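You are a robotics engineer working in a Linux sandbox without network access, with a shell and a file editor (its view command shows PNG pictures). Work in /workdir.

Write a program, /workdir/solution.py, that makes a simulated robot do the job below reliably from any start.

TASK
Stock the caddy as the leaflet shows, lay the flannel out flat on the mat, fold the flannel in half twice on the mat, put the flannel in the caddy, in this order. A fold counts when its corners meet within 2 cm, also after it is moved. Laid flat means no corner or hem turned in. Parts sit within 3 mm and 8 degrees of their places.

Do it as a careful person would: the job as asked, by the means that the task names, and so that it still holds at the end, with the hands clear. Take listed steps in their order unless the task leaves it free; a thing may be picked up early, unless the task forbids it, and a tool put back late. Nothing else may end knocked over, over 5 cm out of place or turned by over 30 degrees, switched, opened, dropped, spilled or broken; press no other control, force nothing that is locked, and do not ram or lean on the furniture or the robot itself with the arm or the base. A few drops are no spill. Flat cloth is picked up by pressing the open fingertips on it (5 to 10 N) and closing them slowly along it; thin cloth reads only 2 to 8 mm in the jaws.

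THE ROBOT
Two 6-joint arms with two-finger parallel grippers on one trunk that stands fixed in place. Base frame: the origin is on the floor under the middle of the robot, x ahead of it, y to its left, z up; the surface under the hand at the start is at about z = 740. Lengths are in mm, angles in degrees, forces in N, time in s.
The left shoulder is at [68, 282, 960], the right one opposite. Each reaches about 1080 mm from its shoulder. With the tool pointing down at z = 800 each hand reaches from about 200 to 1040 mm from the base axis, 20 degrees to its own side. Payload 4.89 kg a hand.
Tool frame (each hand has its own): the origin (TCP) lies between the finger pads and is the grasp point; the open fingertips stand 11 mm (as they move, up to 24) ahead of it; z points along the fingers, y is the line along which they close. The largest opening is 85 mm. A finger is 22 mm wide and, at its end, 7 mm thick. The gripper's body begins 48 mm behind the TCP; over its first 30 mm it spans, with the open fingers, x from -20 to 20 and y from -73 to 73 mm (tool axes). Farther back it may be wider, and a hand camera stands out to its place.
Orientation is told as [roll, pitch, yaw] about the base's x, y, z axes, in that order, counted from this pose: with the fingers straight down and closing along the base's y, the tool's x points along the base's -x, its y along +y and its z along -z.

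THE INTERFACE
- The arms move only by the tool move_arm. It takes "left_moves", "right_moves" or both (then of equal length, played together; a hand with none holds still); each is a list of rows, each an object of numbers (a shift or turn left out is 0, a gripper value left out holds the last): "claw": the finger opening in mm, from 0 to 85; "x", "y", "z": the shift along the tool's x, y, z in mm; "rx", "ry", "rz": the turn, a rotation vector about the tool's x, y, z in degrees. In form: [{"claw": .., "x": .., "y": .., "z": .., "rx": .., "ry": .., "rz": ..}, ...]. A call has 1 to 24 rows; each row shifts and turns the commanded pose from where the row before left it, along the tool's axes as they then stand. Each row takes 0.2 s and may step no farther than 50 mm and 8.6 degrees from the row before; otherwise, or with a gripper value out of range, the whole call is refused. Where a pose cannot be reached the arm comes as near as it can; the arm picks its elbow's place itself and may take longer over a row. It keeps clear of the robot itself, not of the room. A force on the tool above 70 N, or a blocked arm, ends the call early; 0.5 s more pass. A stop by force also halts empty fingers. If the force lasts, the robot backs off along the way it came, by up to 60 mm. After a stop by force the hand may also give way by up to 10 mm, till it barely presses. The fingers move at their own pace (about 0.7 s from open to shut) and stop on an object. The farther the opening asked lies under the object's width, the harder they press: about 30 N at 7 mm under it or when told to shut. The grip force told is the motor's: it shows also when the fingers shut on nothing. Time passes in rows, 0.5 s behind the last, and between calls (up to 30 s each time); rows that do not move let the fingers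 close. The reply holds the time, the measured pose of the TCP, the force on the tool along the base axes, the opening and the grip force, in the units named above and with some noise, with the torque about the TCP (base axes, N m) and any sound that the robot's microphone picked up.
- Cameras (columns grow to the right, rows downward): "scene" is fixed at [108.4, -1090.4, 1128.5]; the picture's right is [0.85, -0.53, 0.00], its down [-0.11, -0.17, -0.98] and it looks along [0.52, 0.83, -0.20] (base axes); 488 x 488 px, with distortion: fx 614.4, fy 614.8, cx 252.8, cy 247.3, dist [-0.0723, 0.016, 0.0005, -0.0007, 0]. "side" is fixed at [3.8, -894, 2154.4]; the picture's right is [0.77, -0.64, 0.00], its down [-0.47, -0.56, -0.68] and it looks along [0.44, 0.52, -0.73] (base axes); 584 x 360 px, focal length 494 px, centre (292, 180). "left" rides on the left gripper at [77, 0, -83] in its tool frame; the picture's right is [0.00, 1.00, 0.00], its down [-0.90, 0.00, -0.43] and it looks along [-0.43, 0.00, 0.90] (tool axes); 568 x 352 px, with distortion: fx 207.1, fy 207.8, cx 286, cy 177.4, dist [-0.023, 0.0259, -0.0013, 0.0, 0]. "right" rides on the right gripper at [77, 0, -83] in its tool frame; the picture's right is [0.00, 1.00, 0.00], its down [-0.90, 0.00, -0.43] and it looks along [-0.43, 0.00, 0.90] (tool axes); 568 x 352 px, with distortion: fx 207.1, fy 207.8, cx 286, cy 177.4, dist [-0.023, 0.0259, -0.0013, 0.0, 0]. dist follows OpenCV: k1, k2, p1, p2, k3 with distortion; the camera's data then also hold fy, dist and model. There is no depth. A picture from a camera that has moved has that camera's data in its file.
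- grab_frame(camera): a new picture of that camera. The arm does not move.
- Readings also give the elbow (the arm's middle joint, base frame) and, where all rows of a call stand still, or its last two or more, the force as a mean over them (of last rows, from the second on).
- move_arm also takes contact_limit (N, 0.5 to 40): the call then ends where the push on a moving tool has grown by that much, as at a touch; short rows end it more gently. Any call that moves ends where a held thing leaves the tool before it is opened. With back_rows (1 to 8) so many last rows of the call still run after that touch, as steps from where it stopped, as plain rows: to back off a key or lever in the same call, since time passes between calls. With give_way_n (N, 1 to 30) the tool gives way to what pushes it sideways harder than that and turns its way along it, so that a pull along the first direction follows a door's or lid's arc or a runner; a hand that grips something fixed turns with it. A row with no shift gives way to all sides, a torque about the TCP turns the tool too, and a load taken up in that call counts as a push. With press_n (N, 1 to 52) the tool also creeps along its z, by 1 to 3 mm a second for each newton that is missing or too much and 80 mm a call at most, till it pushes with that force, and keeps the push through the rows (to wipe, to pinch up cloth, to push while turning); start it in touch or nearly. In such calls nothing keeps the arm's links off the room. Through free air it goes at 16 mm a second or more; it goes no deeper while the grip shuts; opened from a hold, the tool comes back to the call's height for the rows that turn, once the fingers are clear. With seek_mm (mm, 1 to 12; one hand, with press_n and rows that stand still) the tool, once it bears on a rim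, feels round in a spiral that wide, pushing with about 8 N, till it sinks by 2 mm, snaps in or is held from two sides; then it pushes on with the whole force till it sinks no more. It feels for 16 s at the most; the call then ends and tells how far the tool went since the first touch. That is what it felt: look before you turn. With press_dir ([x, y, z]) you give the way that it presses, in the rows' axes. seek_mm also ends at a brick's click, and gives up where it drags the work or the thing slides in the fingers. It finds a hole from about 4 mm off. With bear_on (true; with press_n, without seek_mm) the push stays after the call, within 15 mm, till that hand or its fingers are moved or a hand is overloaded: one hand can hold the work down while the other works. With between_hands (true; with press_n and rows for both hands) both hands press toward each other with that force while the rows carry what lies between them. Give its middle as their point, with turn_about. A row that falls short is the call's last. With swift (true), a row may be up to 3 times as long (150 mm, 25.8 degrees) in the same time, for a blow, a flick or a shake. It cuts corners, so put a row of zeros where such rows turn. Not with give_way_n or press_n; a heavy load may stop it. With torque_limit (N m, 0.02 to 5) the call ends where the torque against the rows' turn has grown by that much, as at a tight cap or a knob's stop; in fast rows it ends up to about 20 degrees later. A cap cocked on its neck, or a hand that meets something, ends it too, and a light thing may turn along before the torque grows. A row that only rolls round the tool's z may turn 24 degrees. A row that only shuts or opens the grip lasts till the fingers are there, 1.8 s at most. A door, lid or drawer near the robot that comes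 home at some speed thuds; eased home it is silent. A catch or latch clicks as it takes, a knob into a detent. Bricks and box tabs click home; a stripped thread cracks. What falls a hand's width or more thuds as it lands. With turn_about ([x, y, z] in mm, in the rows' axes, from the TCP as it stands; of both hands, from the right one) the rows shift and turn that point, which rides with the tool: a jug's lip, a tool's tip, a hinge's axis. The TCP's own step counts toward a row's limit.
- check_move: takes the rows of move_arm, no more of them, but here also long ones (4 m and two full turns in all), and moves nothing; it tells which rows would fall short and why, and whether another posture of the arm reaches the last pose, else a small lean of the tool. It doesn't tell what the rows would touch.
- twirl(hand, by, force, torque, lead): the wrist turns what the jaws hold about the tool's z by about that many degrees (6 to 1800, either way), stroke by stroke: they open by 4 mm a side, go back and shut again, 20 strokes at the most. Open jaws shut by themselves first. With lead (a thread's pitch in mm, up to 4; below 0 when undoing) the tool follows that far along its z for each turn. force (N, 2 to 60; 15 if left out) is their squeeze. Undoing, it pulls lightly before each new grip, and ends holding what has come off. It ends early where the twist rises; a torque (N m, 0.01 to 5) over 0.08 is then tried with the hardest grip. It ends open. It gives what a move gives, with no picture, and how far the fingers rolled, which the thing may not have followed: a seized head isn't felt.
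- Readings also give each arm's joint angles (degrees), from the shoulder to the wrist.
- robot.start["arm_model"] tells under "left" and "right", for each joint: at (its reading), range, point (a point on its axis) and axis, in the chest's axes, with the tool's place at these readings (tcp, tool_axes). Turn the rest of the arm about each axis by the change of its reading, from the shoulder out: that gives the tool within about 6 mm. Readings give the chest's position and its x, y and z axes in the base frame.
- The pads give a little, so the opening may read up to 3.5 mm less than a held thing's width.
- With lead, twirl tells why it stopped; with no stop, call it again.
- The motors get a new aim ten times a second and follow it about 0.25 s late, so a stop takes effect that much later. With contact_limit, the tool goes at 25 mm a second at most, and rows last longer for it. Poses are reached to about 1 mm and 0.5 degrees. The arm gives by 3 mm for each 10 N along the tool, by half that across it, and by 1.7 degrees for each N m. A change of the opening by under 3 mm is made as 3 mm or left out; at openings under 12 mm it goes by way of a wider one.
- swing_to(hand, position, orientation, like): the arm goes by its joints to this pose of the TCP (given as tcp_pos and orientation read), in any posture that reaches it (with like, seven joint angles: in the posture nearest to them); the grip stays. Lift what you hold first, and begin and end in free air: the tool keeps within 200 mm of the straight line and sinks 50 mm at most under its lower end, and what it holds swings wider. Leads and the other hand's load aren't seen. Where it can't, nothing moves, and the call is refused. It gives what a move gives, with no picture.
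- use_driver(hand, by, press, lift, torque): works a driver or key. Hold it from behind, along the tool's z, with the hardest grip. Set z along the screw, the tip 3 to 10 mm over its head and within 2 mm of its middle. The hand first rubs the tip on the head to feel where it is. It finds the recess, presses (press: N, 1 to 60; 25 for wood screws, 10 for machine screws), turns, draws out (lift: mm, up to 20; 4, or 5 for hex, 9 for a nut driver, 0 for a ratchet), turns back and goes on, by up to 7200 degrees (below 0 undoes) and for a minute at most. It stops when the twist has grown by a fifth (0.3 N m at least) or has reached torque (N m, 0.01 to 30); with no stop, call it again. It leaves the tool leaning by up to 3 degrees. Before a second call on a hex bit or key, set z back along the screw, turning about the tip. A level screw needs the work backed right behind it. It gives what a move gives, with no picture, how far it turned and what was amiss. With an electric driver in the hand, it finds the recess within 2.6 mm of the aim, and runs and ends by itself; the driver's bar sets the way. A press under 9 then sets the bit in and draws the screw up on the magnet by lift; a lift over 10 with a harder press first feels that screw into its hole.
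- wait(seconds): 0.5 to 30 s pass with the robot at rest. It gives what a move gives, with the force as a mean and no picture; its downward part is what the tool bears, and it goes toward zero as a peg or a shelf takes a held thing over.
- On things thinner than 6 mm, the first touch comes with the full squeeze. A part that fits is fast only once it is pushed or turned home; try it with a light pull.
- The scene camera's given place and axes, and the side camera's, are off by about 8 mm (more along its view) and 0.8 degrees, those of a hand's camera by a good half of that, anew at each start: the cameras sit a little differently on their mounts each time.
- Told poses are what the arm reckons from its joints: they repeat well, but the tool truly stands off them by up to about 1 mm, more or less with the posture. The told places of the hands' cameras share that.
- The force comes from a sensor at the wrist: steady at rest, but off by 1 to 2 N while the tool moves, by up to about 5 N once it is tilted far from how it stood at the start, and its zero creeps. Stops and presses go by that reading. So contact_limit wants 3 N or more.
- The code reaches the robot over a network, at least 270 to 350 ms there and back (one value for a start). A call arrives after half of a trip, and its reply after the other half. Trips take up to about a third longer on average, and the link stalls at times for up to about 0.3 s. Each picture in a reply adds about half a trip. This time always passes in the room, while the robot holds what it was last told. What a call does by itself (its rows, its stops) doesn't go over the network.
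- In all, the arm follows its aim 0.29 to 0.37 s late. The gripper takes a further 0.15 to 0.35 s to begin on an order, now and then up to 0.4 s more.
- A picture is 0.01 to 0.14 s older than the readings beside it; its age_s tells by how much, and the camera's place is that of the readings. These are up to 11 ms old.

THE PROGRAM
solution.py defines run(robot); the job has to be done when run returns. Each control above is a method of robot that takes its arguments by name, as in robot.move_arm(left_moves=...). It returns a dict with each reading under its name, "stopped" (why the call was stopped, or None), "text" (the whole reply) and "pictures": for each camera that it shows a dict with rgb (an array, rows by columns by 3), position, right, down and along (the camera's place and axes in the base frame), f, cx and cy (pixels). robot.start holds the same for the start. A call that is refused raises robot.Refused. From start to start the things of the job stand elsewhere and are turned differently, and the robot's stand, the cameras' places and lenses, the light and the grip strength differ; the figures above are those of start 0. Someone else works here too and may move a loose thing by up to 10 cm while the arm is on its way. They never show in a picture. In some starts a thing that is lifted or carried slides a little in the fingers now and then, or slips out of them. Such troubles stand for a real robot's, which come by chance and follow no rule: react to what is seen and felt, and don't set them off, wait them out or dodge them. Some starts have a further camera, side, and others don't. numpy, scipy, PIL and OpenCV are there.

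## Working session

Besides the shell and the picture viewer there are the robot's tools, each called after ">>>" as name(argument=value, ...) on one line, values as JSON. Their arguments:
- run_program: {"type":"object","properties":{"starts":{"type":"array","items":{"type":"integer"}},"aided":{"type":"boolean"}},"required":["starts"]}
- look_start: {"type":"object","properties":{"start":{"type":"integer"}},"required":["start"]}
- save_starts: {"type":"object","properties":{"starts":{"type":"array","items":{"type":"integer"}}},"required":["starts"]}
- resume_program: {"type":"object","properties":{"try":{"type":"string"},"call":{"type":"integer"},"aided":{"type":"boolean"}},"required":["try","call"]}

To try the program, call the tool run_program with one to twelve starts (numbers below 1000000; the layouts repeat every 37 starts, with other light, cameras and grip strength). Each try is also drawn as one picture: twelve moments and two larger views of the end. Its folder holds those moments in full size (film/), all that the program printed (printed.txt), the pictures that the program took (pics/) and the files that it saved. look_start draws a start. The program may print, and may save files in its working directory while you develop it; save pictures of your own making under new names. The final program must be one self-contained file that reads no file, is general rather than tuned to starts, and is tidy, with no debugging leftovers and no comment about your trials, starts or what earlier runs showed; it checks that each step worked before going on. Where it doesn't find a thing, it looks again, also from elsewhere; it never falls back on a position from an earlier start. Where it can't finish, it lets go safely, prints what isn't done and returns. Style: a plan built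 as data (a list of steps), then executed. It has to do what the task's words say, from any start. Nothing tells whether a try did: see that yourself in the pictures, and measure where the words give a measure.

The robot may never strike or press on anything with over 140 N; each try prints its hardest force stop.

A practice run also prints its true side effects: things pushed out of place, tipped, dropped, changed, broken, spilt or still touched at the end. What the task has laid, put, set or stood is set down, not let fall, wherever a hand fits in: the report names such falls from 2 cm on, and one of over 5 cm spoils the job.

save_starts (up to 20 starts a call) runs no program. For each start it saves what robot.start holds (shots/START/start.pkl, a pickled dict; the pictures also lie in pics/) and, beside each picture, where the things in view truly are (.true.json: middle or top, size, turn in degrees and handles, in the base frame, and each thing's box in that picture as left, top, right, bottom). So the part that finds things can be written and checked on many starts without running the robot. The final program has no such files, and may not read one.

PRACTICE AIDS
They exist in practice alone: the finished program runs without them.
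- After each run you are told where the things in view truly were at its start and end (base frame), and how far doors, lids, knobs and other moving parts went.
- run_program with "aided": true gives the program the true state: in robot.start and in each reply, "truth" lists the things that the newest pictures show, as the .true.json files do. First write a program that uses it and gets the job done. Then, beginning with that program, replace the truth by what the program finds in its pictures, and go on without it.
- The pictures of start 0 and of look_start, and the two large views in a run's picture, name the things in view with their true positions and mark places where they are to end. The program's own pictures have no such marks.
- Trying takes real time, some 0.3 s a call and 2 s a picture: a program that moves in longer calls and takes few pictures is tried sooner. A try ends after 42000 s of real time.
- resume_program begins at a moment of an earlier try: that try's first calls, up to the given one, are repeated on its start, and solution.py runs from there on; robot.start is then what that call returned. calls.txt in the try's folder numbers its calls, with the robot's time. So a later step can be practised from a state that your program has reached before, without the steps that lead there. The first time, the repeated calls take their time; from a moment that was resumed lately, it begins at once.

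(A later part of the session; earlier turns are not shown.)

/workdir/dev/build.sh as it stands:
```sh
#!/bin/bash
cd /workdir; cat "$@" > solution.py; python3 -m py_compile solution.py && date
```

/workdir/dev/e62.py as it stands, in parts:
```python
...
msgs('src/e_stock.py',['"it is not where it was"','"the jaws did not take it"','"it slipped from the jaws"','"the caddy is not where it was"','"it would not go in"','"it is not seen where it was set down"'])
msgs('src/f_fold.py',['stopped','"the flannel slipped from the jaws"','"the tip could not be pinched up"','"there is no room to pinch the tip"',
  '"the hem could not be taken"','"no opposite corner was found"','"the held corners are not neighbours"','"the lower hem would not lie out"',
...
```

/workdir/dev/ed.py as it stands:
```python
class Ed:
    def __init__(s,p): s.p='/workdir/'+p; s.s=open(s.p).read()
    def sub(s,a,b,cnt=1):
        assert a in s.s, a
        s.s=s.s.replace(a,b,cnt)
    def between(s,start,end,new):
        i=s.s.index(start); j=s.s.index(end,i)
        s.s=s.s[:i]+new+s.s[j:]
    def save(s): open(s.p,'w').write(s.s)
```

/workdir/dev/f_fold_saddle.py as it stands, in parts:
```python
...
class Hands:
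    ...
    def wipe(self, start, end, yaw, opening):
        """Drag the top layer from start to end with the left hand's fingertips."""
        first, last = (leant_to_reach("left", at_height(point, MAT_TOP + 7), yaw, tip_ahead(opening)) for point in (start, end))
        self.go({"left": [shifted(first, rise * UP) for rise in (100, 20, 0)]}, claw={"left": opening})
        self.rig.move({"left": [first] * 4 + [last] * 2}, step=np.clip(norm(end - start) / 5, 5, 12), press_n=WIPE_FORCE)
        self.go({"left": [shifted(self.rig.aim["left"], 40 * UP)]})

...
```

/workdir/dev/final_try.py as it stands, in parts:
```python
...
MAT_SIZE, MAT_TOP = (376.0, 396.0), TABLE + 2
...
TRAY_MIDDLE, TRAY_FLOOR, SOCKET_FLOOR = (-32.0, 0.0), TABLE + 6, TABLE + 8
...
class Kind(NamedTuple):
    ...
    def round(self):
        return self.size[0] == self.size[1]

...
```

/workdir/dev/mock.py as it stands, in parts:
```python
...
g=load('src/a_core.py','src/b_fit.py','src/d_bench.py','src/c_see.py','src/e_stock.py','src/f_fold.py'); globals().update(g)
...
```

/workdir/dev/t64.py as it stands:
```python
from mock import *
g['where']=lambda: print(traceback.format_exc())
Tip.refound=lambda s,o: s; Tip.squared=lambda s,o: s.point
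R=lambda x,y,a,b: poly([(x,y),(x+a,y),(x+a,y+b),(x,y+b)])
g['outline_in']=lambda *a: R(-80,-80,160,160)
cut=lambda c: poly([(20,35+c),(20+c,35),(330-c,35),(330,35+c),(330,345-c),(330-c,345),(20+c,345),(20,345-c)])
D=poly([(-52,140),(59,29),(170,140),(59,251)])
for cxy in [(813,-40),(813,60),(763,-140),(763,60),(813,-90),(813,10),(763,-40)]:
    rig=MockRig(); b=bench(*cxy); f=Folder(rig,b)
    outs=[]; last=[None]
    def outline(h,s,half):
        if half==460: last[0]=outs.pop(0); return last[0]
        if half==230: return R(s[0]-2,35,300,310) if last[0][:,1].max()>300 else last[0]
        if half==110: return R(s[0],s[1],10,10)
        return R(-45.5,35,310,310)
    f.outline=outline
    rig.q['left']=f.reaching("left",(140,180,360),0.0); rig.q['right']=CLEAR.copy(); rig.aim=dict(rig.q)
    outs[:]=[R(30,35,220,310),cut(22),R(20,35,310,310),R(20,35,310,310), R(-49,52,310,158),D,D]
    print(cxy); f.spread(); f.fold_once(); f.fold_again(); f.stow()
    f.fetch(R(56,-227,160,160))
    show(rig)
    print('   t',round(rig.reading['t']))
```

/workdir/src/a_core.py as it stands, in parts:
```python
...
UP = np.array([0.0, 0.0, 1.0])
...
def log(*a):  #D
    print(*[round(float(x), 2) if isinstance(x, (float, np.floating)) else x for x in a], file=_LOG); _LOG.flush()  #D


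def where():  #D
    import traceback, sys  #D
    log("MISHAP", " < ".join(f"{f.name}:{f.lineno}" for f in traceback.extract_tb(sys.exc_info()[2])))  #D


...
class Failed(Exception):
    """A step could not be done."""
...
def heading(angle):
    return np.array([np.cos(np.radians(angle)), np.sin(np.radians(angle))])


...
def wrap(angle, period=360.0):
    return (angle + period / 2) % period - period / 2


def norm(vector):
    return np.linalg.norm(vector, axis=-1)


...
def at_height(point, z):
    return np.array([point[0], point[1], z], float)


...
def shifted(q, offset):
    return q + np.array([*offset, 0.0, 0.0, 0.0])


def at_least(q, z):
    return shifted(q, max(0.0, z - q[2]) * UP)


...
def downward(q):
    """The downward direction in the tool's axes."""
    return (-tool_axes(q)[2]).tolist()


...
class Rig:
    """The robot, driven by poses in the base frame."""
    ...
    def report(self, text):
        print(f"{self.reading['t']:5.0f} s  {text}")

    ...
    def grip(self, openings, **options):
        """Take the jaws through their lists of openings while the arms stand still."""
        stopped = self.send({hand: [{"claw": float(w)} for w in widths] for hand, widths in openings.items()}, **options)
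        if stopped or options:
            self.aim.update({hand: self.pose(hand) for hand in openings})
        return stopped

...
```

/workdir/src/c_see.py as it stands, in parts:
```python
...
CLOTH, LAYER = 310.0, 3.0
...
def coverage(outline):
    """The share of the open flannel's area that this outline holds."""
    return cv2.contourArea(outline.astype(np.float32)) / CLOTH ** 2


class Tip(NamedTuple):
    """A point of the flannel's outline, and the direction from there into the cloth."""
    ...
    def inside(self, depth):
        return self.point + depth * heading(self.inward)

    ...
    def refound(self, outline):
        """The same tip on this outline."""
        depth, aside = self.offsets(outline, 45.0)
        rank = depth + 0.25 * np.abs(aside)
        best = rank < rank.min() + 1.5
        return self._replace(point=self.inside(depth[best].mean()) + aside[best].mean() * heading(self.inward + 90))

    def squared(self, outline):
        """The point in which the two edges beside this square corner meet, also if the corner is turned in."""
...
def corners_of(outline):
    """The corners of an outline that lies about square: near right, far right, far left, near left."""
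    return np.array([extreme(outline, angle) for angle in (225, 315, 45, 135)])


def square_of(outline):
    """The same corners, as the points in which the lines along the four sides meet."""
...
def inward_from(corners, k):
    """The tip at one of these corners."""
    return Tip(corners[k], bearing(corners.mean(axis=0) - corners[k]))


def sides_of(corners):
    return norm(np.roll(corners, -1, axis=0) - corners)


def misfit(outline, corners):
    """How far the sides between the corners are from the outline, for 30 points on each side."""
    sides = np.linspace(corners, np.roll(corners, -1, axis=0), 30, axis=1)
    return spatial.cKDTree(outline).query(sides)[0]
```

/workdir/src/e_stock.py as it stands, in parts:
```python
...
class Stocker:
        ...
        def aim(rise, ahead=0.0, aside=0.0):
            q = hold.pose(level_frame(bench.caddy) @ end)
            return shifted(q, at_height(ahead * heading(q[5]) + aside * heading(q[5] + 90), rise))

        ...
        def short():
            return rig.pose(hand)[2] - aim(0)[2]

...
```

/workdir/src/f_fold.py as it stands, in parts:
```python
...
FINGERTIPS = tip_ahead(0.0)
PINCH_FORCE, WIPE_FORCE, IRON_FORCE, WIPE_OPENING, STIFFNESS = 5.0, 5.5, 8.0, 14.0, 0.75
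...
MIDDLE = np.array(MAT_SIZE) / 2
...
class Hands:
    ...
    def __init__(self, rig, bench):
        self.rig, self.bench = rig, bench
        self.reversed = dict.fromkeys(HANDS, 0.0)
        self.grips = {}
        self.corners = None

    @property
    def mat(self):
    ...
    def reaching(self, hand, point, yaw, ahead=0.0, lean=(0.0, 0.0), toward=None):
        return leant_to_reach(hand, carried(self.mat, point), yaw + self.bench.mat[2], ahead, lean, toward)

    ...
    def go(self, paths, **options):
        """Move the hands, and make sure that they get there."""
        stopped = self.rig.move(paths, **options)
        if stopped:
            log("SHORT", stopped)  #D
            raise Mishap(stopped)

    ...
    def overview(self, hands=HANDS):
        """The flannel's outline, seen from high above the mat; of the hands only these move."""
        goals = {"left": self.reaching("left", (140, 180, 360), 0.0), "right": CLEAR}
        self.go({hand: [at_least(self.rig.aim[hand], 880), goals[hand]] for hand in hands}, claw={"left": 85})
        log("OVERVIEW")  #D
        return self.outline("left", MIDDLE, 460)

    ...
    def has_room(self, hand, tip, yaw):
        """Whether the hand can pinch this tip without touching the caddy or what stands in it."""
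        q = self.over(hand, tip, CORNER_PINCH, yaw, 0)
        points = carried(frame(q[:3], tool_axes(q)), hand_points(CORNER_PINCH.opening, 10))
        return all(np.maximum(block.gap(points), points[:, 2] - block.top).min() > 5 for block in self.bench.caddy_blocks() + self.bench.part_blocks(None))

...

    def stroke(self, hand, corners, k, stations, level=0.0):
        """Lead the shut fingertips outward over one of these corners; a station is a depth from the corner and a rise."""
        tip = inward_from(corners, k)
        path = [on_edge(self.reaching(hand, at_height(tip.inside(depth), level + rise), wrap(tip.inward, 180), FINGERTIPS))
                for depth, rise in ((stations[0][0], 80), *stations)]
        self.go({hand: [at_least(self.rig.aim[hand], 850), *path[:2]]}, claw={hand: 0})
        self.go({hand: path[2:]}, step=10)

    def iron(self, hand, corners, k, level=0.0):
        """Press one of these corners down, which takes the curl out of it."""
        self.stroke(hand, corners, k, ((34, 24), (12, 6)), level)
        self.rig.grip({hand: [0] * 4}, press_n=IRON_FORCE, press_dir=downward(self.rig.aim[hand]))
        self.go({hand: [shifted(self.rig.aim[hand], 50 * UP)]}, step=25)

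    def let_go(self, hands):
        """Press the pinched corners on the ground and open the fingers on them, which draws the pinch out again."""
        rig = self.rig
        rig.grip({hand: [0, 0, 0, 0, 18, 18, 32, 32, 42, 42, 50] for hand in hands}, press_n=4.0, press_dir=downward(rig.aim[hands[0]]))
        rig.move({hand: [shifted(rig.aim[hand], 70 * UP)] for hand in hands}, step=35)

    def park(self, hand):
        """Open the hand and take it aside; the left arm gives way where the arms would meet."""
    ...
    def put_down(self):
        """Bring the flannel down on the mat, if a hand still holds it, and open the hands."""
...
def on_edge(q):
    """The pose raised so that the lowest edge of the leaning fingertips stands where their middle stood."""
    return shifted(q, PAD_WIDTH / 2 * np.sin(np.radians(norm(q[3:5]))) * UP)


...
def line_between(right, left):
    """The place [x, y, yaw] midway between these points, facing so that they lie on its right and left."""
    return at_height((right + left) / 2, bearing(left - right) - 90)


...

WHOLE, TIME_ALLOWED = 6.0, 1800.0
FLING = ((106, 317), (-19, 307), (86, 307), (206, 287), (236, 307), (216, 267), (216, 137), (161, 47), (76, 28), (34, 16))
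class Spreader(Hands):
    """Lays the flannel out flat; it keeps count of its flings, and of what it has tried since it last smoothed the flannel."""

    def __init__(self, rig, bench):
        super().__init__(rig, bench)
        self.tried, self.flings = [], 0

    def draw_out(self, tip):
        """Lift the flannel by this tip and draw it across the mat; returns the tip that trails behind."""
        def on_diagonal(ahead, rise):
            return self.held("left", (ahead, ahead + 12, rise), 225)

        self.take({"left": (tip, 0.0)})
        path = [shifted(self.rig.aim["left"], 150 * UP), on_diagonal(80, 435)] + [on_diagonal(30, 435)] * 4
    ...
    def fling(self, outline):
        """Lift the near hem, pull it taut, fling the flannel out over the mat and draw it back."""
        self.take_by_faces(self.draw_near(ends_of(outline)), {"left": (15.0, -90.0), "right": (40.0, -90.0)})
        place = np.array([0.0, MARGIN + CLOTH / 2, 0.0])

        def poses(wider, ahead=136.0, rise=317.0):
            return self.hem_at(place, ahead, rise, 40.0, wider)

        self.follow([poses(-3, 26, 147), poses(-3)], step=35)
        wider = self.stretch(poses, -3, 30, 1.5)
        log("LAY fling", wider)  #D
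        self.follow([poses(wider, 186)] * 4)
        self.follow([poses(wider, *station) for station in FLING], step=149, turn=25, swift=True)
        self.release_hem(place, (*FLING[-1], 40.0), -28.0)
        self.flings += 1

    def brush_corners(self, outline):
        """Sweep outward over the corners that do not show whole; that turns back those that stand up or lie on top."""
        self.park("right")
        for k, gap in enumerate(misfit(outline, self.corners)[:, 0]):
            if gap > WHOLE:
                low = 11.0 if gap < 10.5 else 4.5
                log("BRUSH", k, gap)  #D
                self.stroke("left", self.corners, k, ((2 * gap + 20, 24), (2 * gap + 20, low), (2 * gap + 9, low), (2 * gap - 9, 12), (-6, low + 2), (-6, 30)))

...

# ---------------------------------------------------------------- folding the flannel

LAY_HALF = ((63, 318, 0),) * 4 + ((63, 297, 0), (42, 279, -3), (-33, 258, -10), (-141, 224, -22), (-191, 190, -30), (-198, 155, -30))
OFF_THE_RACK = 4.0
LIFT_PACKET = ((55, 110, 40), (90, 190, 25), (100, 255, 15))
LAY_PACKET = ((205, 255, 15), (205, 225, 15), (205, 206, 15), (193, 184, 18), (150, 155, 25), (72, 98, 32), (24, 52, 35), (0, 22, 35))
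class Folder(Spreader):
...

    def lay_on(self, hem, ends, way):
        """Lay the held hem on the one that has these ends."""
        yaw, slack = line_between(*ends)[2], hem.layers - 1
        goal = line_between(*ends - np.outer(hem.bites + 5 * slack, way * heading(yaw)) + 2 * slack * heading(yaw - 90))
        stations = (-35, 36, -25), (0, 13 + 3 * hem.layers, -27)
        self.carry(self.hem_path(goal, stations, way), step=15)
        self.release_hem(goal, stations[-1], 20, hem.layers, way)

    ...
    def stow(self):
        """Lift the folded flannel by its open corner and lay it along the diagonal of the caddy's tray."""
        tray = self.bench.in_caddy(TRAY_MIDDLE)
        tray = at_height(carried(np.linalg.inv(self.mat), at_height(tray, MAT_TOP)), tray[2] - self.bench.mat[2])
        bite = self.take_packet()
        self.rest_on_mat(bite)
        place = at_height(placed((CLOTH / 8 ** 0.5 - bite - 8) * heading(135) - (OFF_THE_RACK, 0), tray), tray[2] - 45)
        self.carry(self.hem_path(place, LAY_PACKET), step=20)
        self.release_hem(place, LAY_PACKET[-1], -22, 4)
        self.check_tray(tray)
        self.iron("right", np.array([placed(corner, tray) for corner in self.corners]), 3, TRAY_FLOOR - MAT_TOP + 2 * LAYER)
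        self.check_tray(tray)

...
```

```bash
cd /workdir/dev; cp ../src/f_fold.py f_fold_059.txt; python - <<'E'
from ed import Ed
e=Ed('src/f_fold.py')
e.between('    def stroke(self','    def let_go(self','''    def iron(self, hand, corners, k, wipe):
        """Wipe outward over one of these corners with the shut fingertips and press it down, which takes the curl out of it.

        Each station of the wipe is a depth from the corner and a rise."""
        tip = inward_from(corners, k)
        path = [on_edge(self.reaching(hand, at_height(tip.inside(depth), rise), wrap(tip.inward, 180), FINGERTIPS))
                for depth, rise in ((wipe[0][0], 85), *wipe)]
        self.go({hand: [at_least(self.rig.aim[hand], 850), *path[:2]]}, claw={hand: 0})
        self.go({hand: path[2:]}, step=10)
        self.rig.grip({hand: [0] * self.hold}, press_n=IRON_FORCE, press_dir=downward(self.rig.aim[hand]))
        self.go({hand: [shifted(self.rig.aim[hand], 50 * UP)]}, step=25)

''')
e.sub('''        self.corners = None
''','''        self.corners = None
        self.hold = 4
''')
e.sub('''WHOLE, TIME_ALLOWED = 6.0, 1800.0''','''WHOLE, TIME_ALLOWED = 5.0, 1800.0''')
e.sub('''it keeps count of its flings, and of what it has tried since it last smoothed the flannel."""''','''it keeps note of what it has tried since it last smoothed the flannel."""''')
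e.sub('''        super().__init__(rig, bench)
        self.tried, self.flings = [], 0
''','''        super().__init__(rig, bench)
        self.tried = []
        self.worst_gap = np.inf

    @property
    def allowance(self):
        """How much a corner may lack and still count as lying out; that grows as time runs short."""
        return WHOLE + np.interp(TIME_ALLOWED - self.rig.reading["t"], (200, 600), (4, 0))
''')
e.sub('''        self.flings += 1
''','')
e.between('    def brush_corners(self','# ---------------------------------------------------------------- folding','''    def corner_gap(self, k):
        """Look closely at a corner, from across its diagonal so that its height does not mislead; returns how much it lacks."""
        goal = self.reaching("left", at_height(self.corners[k] + (0, 75 * (-1) ** k), 150), 0.0)
        self.go({"left": [at_least(self.rig.aim["left"], 850), goal]}, claw={"left": 85})
        outline = self.outline("left", self.corners[k], 110)
        old = self.corners[k].copy()  #D
        self.corners[k] = inward_from(self.corners, k).squared(outline)
        log("CLOSE", k, norm(outline - self.corners[k]).min(), self.corners[k], self.corners[k] - old, inward_from(self.corners, k).refound(outline).point)  #D
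        return norm(outline - self.corners[k]).min()

    def flatten(self, k):
        """Iron a corner that curls; returns how much it then lacks. A near one that lacks much is turned under, and would only be creased."""
        gap, near = self.corner_gap(k), k in (0, 3)
        for enough in (2.5 * near, 3.5):
            if gap < enough or near and gap > self.allowance + 1:
                break
            log("IRON", k)  #D
            self.hold = 4 if enough < 3 else 16
            self.iron("left", self.corners, k, ((2 * gap + 24, 24), (2 * gap + 22, 8), (12, 6)))
            gap = self.corner_gap(k)
        return gap

    def iron_corners(self, outline):
        """Go round the corners and flatten them."""
        self.park("right")
        self.worst_gap = max(map(self.flatten, range(4)))

    def lies_square(self, outline):
        """Whether the flannel lies on the mat as a square with straight hems, of which no more than the tips of its corners may lack."""
        if coverage(outline) < 0.9:
            return False
        self.corners = square_of(outline)
        sides, strays = sides_of(self.corners), misfit(outline, self.corners)
        log("FLAT?", coverage(outline), self.corners.round().tolist(), sides, strays[:, 5:-4].max(), strays[:, 0])  #D
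        on_mat = (np.abs(self.corners - MIDDLE) < MIDDLE + 3).all()
        return on_mat and CLOTH - 7 < sides.min() and sides.max() < CLOTH + 16 and strays[:, 5:-4].max() < 9.7 and strays.max() < 18

    def ways_for(self, outline):
        """The ways to go on with a flannel that has this outline, best first; none if it lies flat."""
        square, corners = self.lies_square(outline), corners_of(outline)
        if square and self.worst_gap < self.allowance:
            return []
        hem, bow = sides_of(corners)[3], misfit(outline, corners)[3].max()
        log("HEM", hem, coverage(outline), bow)  #D
        opened = 265 < hem < 335 and coverage(outline) > 0.4
        pinchable = corners[[0, 3], 0].min() > -15 and self.has_room("right", Tip(corners[0], 45.0), 45.0)
        suits = {self.iron_corners: square,
                 self.fling: opened and hem > 285 and bow < 14 and corners[0, 1] > -12,
                 self.smooth: opened and pinchable}
        return [way for way in suits if suits[way] and way not in self.tried] + [self.open_up]

    def spread(self):
        """Open, smooth, fling and iron the flannel, whichever its outline calls for and has not just been tried, until it lies flat."""
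        self.tried, self.worst_gap = [], np.inf
        self.put_down()
        while self.rig.reading["t"] < TIME_ALLOWED:
            try:
                outline = self.overview()
                ways = self.ways_for(outline)
                if not ways:
                    return
                self.tried.append(ways[0])
                self.worst_gap = np.inf
                self.rig.report("flannel: " + ways[0].__name__.replace("_", " "))
                ways[0](outline)
            except Mishap as mishap:
                where()  #D
                self.rig.report(f"putting the flannel down: {mishap}")
                self.put_down()
        raise Failed("the flannel would not lie flat")


''')
e.between('    def lay_on(self','        stations = (-35, 36','''    def lay_on(self, hem, ends, way):
        """Lay the held hem on the one that has these ends."""
        yaw, (inward, leftward) = line_between(*ends)[2], CREEP[hem.layers]
        goal = line_between(*ends - np.outer(hem.bites + inward, way * heading(yaw)) + leftward * heading(yaw + 90))
''')
e.sub('''OFF_THE_RACK = 4.0
''','''CREEP = {1: ((-3.0, 3.0), 3.0), 2: ((5.0, 5.0), -2.0)}
OFF_THE_RACK = 4.0
''')
e.sub('''for corner in self.corners]), 3, TRAY_FLOOR - MAT_TOP + 2 * LAYER)''','''for corner in self.corners]), 3, ((34, 34), (12, 16)))''')
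e.save()
E
grep -n "TRAY_FLOOR" ../src/*.py
cat > exp24.py <<'E'

_plan, _send = plan_for, Rig.send


def plan_for(stocker, folder):
    practice = "truth" in stocker.rig.robot.start
    return [step for step in _plan(stocker, folder) if not (practice and step.text.startswith("seat"))]


def send(self, rows, **options):
    if "truth" in self.robot.start and self.reading["t"] > 505 and not hasattr(self, "over"):
        self.over = True
        raise Failed("practice time is over")
    return _send(self, rows, **options)


Rig.send = send
E
python - <<'E'
s=open('/workdir/dev/t64.py').read()
s=s.replace("if half==110: return R(s[0],s[1],10,10)","if half==110: return R(s[0]+3,s[1]+3,10,10)")
s=s.replace("cut(22),R(20,35,310,310),R(20,35,310,310),","cut(22),R(20,35,310,310),")
s=s.replace("g['where']","g['WHOLE']=5.0; g['where']")
open('/workdir/dev/t65.py','w').write(s)
E
python t65.py -v | grep -i "flatten\|(8\|(7\|  t \|Error\|Trace" | head -60; python t65.py | head -40
```

```text
../src/d_bench.py:8:TRAY_MIDDLE, TRAY_FLOOR, SOCKET_FLOOR = (-32.0, 0.0), TABLE + 6, TABLE + 8
../src/d_bench.py:183:        return np.select([gaps[0] < 0, gaps[1] < 0], [TRAY_FLOOR, MAT_TOP], TABLE)
../src/e_stock.py:80:    blocks = bench.blocks(part) + [Block(bench.caddy, CADDY_SIZE, TRAY_FLOOR), Block(bench.mat, MAT_SIZE, MAT_TOP)]
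../src/e_stock.py:100:    standing, lying = (Goal(REGRASP_SPOT, TRAY_FLOOR, stance, TRAY_FLOOR) for stance in (0, part.stance))
../src/e_stock.py:121:    tops = np.max([np.where(block.gap(swept) < 12, block.top, TRAY_FLOOR) for block in blocks], axis=0)
(813, -40)
   corner_gap<flatten<iron_corners<spread gap 428 spare 8 roll 59 reg 1.00 lean 19 rows 95 caddy 32 low 93 bend 128 body 464
   iron<flatten<iron_corners<spread gap 428 spare 12 roll 59 reg 1.00 lean 19 rows 202 caddy 36 low 5 bend 138 body 464
   t 360
(813, 60)
   corner_gap<flatten<iron_corners<spread gap 443 spare 1 roll 68 reg 1.00 lean 12 rows 93 caddy 33 low 96 bend 128 body 464
   iron<flatten<iron_corners<spread gap 443 spare 5 roll 68 reg 1.00 lean 12 rows 200 caddy 34 low 5 bend 137 body 464
   t 364
(763, -140)
   corner_gap<flatten<iron_corners<spread gap 336 spare 2 roll 66 reg 1.00 lean 20 rows 95 caddy 33 low 95 bend 131 body 452
   iron<flatten<iron_corners<spread gap 342 spare 6 roll 66 reg 1.00 lean 20 rows 202 caddy 35 low 5 bend 142 body 452
   t 359
(763, 60)
   corner_gap<flatten<iron_corners<spread gap 442 spare 15 roll 70 reg 1.00 lean 2 rows 93 caddy 34 low 97 bend 131 body 441
   iron<flatten<iron_corners<spread gap 442 spare 15 roll 70 reg 1.00 lean 2 rows 200 caddy 33 low 5 bend 142 body 441
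   t 363
(813, -90)
   corner_gap<flatten<iron_corners<spread gap 379 spare 9 roll 61 reg 1.00 lean 26 rows 95 caddy 32 low 91 bend 128 body 464
   iron<flatten<iron_corners<spread gap 385 spare 11 roll 61 reg 1.00 lean 26 rows 202 caddy 38 low 5 bend 138 body 464
   t 359
(813, 10)
   corner_gap<flatten<iron_corners<spread gap 437 spare 2 roll 64 reg 1.00 lean 16 rows 93 caddy 32 low 95 bend 128 body 464
   iron<flatten<iron_corners<spread gap 437 spare 6 roll 64 reg 1.00 lean 16 rows 202 caddy 34 low 5 bend 138 body 464
   t 362
(763, -40)
   corner_gap<flatten<iron_corners<spread gap 424 spare 18 roll 61 reg 1.00 lean 10 rows 93 caddy 34 low 97 bend 132 body 440
   iron<flatten<iron_corners<spread gap 424 spare 18 roll 61 reg 1.00 lean 10 rows 200 caddy 33 low 5 bend 143 body 440
   t 359
(813, -40)
   10 s  flannel: fling
   70 s  flannel: iron corners
   release_hem<stow gap 321 spare 243 roll 65 reg 0.96 lean 34 rows 9 caddy 4 low 11 bend 178 body 464
   t 360
(813, 60)
    9 s  flannel: fling
   72 s  flannel: iron corners
   corner_gap<flatten<iron_corners<spread gap 443 spare 1 roll 68 reg 1.00 lean 12 rows 93 caddy 33 low 96 bend 128 body 464
   release_hem<stow gap 419 spare 265 roll 56 reg 0.93 lean 34 rows 9 caddy 4 low 11 bend 179 body 464
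   t 364
(763, -140)
   10 s  flannel: fling
   70 s  flannel: iron corners
   corner_gap<flatten<iron_corners<spread gap 336 spare 2 roll 66 reg 1.00 lean 20 rows 95 caddy 33 low 95 bend 131 body 452
   release_hem<stow gap 228 spare 228 roll 74 reg 0.98 lean 34 rows 9 caddy 4 low 11 bend 179 body 464
   t 359
(763, 60)
    9 s  flannel: fling
   72 s  flannel: iron corners
   scoop<take_by_faces<fold_again gap 75 spare 16 roll 62 reg 0.69 lean 57 rows 28 caddy 37 low 1 bend 228 body 207
   release_hem<stow gap 422 spare 216 roll 57 reg 0.93 lean 34 rows 9 caddy 4 low 11 bend 185 body 416
   t 363
(813, -90)
   10 s  flannel: fling
   70 s  flannel: iron corners
   release_hem<stow gap 272 spare 217 roll 69 reg 0.97 lean 34 rows 9 caddy 4 low 11 bend 177 body 464
   t 359
(813, 10)
   10 s  flannel: fling
   71 s  flannel: iron corners
   corner_gap<flatten<iron_corners<spread gap 437 spare 2 roll 64 reg 1.00 lean 16 rows 93 caddy 32 low 95 bend 128 body 464
   release_hem<stow gap 370 spare 267 roll 61 reg 0.94 lean 34 rows 9 caddy 4 low 11 bend 179 body 464
   t 362
(763, -40)
   10 s  flannel: fling
   70 s  flannel: iron corners
   release_hem<stow gap 325 spare 263 roll 66 reg 0.96 lean 34 rows 9 caddy 4 low 11 bend 184 body 463
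   t 359
```

```bash
cd /workdir; cat dev/u3.py; grep -h "^FLAT?" -B3 runs/058_start{40,43,45,50,59,61,63}/log.txt | grep "pic" | head -20; grep -h "^FOLDED" runs/058_start*/log.txt | head -5; grep -h "^ENDS" runs/058_start*/log.txt | head -30
```

```text
from u2 import *
# for each fling: near corners in the overview before, each near_ends picture, and the overview after
rows=[]
for s,after,k in [(27,274,0),(28,289,0),(30,276,0),(33,457,0),(29,714,0),(29,356,3),(29,482,3),(34,399,3),(31,275,0),(35,306,0)]:
    G,F,ev=story(s); N=[int(f.split('/')[-1][:3]) for f in F]; i=N.index(after); j=i-1
    while json.load(open(F[j][:-4]+'.json'))['position'][2]<1150: j-=1
    row=[]
    for f in F[j:i+1]:
        v=view_of(f); o=outline_in(v,ground(s),(100,198),300); c=extreme(o,225 if k==0 else 135)
        pts=grid(c+(12,12 if k==0 else -12),(45,45),1/2,745)[::-1,::-1]; im=v.sample(v.rgb,carried(ground(s),pts-[0,0,742])); im=np.clip(im*190/np.percentile(im[...,0],95),0,255).astype(np.uint8)
        I=Image.fromarray(im); e=ends_of(o)[k//3]; ImageDraw.Draw(I).text((20,5),f"{s} {f.split('/')[-1][:3]} x{e[0]:.0f} g{norm(o-e).min():.1f}",fill=(255,0,0)); row.append(np.array(I))
    rows+=(row+[np.zeros_like(row[0])]*5)[:5]
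mont(rows,'/workdir/v/a.png',10,1)
   pic 31 left [[606, 356, 748], [605, 42, 744], [916, 36, 750], [922, 352, 743]] 750.0 0.99
   pic 32 left [[606, 356, 747], [604, 42, 743], [916, 35, 746], [923, 352, 743]] 749.0 0.99
   pic 32 left [[918, 186, 747], [918, 500, 752], [604, 505, 743], [611, 198, 743]] 753.0 0.99
   pic 33 left [[918, 186, 747], [918, 500, 752], [604, 505, 743], [611, 198, 743]] 753.0 0.99
   pic 34 left [[918, 185, 745], [919, 501, 744], [604, 505, 743], [612, 199, 743]] 751.0 0.99
   pic 29 left [[977, 246, 748], [968, 560, 743], [655, 555, 747], [663, 240, 743]] 750.0 1.0
   pic 30 left [[977, 246, 748], [968, 560, 743], [655, 555, 747], [663, 240, 743]] 750.0 1.0
   pic 31 left [[976, 246, 745], [968, 560, 743], [655, 556, 746], [663, 240, 743]] 750.0 1.0
   pic 31 left [[657, 97, 744], [660, 401, 743], [913, 400, 744], [936, 116, 744]] 771.0 0.86
   pic 41 left [[969, 90, 749], [969, 404, 753], [653, 405, 746], [654, 91, 744]] 753.0 0.98
   pic 42 left [[970, 89, 748], [971, 405, 749], [653, 405, 746], [654, 90, 744]] 749.0 0.98
   pic 30 left [[604, 501, 746], [614, 190, 743], [920, 184, 743], [919, 500, 743]] 755.0 0.99
   pic 31 left [[604, 501, 746], [609, 188, 743], [921, 184, 743], [920, 501, 743]] 749.0 1.0
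   pic 33 left [[967, 501, 750], [654, 502, 743], [654, 191, 743], [966, 197, 761]] 761.0 0.98
   pic 34 left [[967, 501, 750], [654, 502, 743], [654, 191, 743], [966, 197, 761]] 761.0 0.98
   pic 35 left [[968, 502, 749], [654, 502, 743], [654, 190, 743], [968, 192, 755]] 755.0 0.98
   pic 31 left [[605, 356, 748], [921, 360, 751], [921, 49, 756], [624, 54, 750]] 756.0 0.99
   pic 32 left [[605, 356, 748], [921, 360, 751], [921, 49, 756], [624, 54, 750]] 756.0 0.99
   pic 33 left [[605, 356, 747], [921, 360, 751], [922, 48, 755], [624, 54, 750]] 755.0 1.0
FOLDED [311.2 158.6 310.7 156.5] [6.2 3.4 3.4 6.2] [[-44.0, 60.0], [267.0, 52.0], [269.0, 210.0], [-41.0, 216.0]]
FOLDED [161.2 160.3 157.8 156.8] [3.1 2.2 2.2 3.1] [[-55.0, 113.0], [73.0, 15.0], [169.0, 143.0], [42.0, 236.0]]
FOLDED [161.8 161.  157.5 156.5] [4.3 2.9 2.9 4.3] [[-55.0, 114.0], [72.0, 14.0], [169.0, 143.0], [42.0, 236.0]]
FOLDED [152.3 155.  167.2 162.5] [ 2.6 13.4 13.4  7.7] [[-62.0, -82.0], [90.0, -68.0], [90.0, 87.0], [-77.0, 80.0]]
FOLDED [152.2 155.5 167.  161.8] [ 2.7 13.9 13.9  6.5] [[-62.0, -81.0], [89.0, -68.0], [91.0, 88.0], [-76.0, 80.0]]
ENDS [-14.5  23. ] [-20.5 332. ]
ENDS [-54.5  29.5] [-48.5 332.5]
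ENDS [-46.5  26. ] [-48.5 333. ]
ENDS [-21.5  36.6] [-19.5 347.6]
ENDS [-46.5  38.1] [-43.5 347.1]
ENDS [-14.5  22.5] [-22.5 330.5]
ENDS [-36.5  22.5] [-47.5 330.5]
ENDS [-40.5  23. ] [-48.5 330.5]
ENDS [-20.5  44. ] [ -8.5 354. ]
ENDS [-48.5  47. ] [-37. 353.]
ENDS [-48.5  46. ] [-40.5 353. ]
ENDS [-8.5 25.8] [-18.5 335.8]
ENDS [-48.5  27.8] [-48.5 335.8]
ENDS [-17.5  34.2] [-14.5 347.2]
ENDS [-50.5  34.7] [-48.5 345.7]
ENDS [-56.4  60.1] [-55.4 214.1]
ENDS [-12.5  38. ] [-21.5 348. ]
ENDS [-36.5  35. ] [-51.5 345. ]
ENDS [-41.5  35. ] [-50.5 345. ]
ENDS [-20.5  35.6] [-21.  349.6]
ENDS [-42.5  33.6] [-50.5 343.6]
ENDS [-55.   51.7] [-55.  204.7]
ENDS [-8.5 15.5] [-17.5 326.5]
ENDS [-50.5  18. ] [-47.5 322. ]
ENDS [-17.5  32.5] [-21.5 344.5]
ENDS [-48.5  33.5] [-46.5 344.5]
ENDS [-20.5  20.5] [-16.5 330.5]
ENDS [-40.5  23.5] [-41.  323.5]
ENDS [-8.5 10. ] [-23. 321.]
ENDS [-50.5  13.5] [-48.5 320. ]
```

```bash
cd /workdir/dev; python - <<'E'
from ed import Ed
e=Ed('src/f_fold.py')
e.sub('''self.go({hand: [at_least(self.rig.aim[hand], 850), *path[:2]]}, claw={hand: 0})''','''self.go({hand: path[:2]}, claw={hand: 0})''')
e.sub('''        goal = self.reaching("left", at_height(self.corners[k] + (0, 75 * (-1) ** k), 150), 0.0)
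        self.go({"left": [at_least(self.rig.aim["left"], 850), goal]}, claw={"left": 85})
''','''        self.go({"left": [self.reaching("left", at_height(self.corners[k] + (0, 75 * (-1) ** k), 150), 0.0)]}, claw={"left": 85})
''')
e.save()
E
python t65.py -v | grep -i "flatten\|iron<stow\|Error\|Trace" | head -30; cd /workdir; dev/build.sh src/{a_core,b_fit,d_bench,c_see,e_stock,f_fold,g_plan}.py dev/exp24.py; grep -n "except" solution.py
```

```text
   corner_gap<flatten<iron_corners<spread gap 428 spare 13 roll 51 reg 1.00 lean 20 rows 83 caddy 18 low 76 bend 131 body 464
   iron<flatten<iron_corners<spread gap 428 spare 12 roll 59 reg 1.00 lean 17 rows 194 caddy 36 low 5 bend 138 body 464
   iron<stow gap 323 spare 57 roll 70 reg 1.00 lean 0 rows 29 caddy 21 low 16 bend 119 body 467
   corner_gap<flatten<iron_corners<spread gap 443 spare 7 roll 60 reg 1.00 lean 12 rows 81 caddy 21 low 79 bend 130 body 464
   iron<flatten<iron_corners<spread gap 445 spare 5 roll 68 reg 1.00 lean 10 rows 192 caddy 34 low 5 bend 137 body 464
   iron<stow gap 228 spare 23 roll 76 reg 1.00 lean 3 rows 29 caddy 21 low 15 bend 110 body 467
   corner_gap<flatten<iron_corners<spread gap 353 spare 8 roll 58 reg 1.00 lean 20 rows 83 caddy 19 low 77 bend 134 body 452
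   iron<flatten<iron_corners<spread gap 342 spare 6 roll 66 reg 1.00 lean 17 rows 194 caddy 35 low 5 bend 142 body 452
   iron<stow gap 403 spare 143 roll 64 reg 1.00 lean 0 rows 29 caddy 21 low 16 bend 130 body 467
   corner_gap<flatten<iron_corners<spread gap 442 spare 15 roll 62 reg 1.00 lean 2 rows 81 caddy 22 low 81 bend 133 body 441
   iron<flatten<iron_corners<spread gap 444 spare 23 roll 70 reg 1.00 lean 1 rows 192 caddy 33 low 5 bend 142 body 446
   iron<stow gap 229 spare 48 roll 78 reg 1.00 lean 0 rows 29 caddy 21 low 15 bend 116 body 467
   corner_gap<flatten<iron_corners<spread gap 401 spare 15 roll 52 reg 1.00 lean 26 rows 83 caddy 18 low 75 bend 131 body 464
   iron<flatten<iron_corners<spread gap 385 spare 11 roll 61 reg 1.00 lean 23 rows 194 caddy 38 low 5 bend 138 body 464
   iron<stow gap 371 spare 79 roll 66 reg 1.00 lean 0 rows 29 caddy 21 low 16 bend 122 body 467
   corner_gap<flatten<iron_corners<spread gap 437 spare 8 roll 55 reg 1.00 lean 16 rows 81 caddy 20 low 79 bend 130 body 464
   iron<flatten<iron_corners<spread gap 439 spare 6 roll 64 reg 1.00 lean 13 rows 194 caddy 34 low 5 bend 138 body 464
   iron<stow gap 276 spare 34 roll 73 reg 1.00 lean 0 rows 29 caddy 21 low 16 bend 115 body 467
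   corner_gap<flatten<iron_corners<spread gap 424 spare 18 roll 52 reg 1.00 lean 10 rows 81 caddy 21 low 80 bend 134 body 440
   iron<flatten<iron_corners<spread gap 424 spare 22 roll 61 reg 1.00 lean 8 rows 192 caddy 33 low 5 bend 143 body 443
   iron<stow gap 324 spare 100 roll 71 reg 1.00 lean 0 rows 29 caddy 21 low 16 bend 124 body 467
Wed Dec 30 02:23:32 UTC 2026
1252:            except Mishap as mishap:
1777:            except Mishap as mishap:
1948:            except Mishap as mishap:
1957:    except (Failed, robot.Refused) as error:
```

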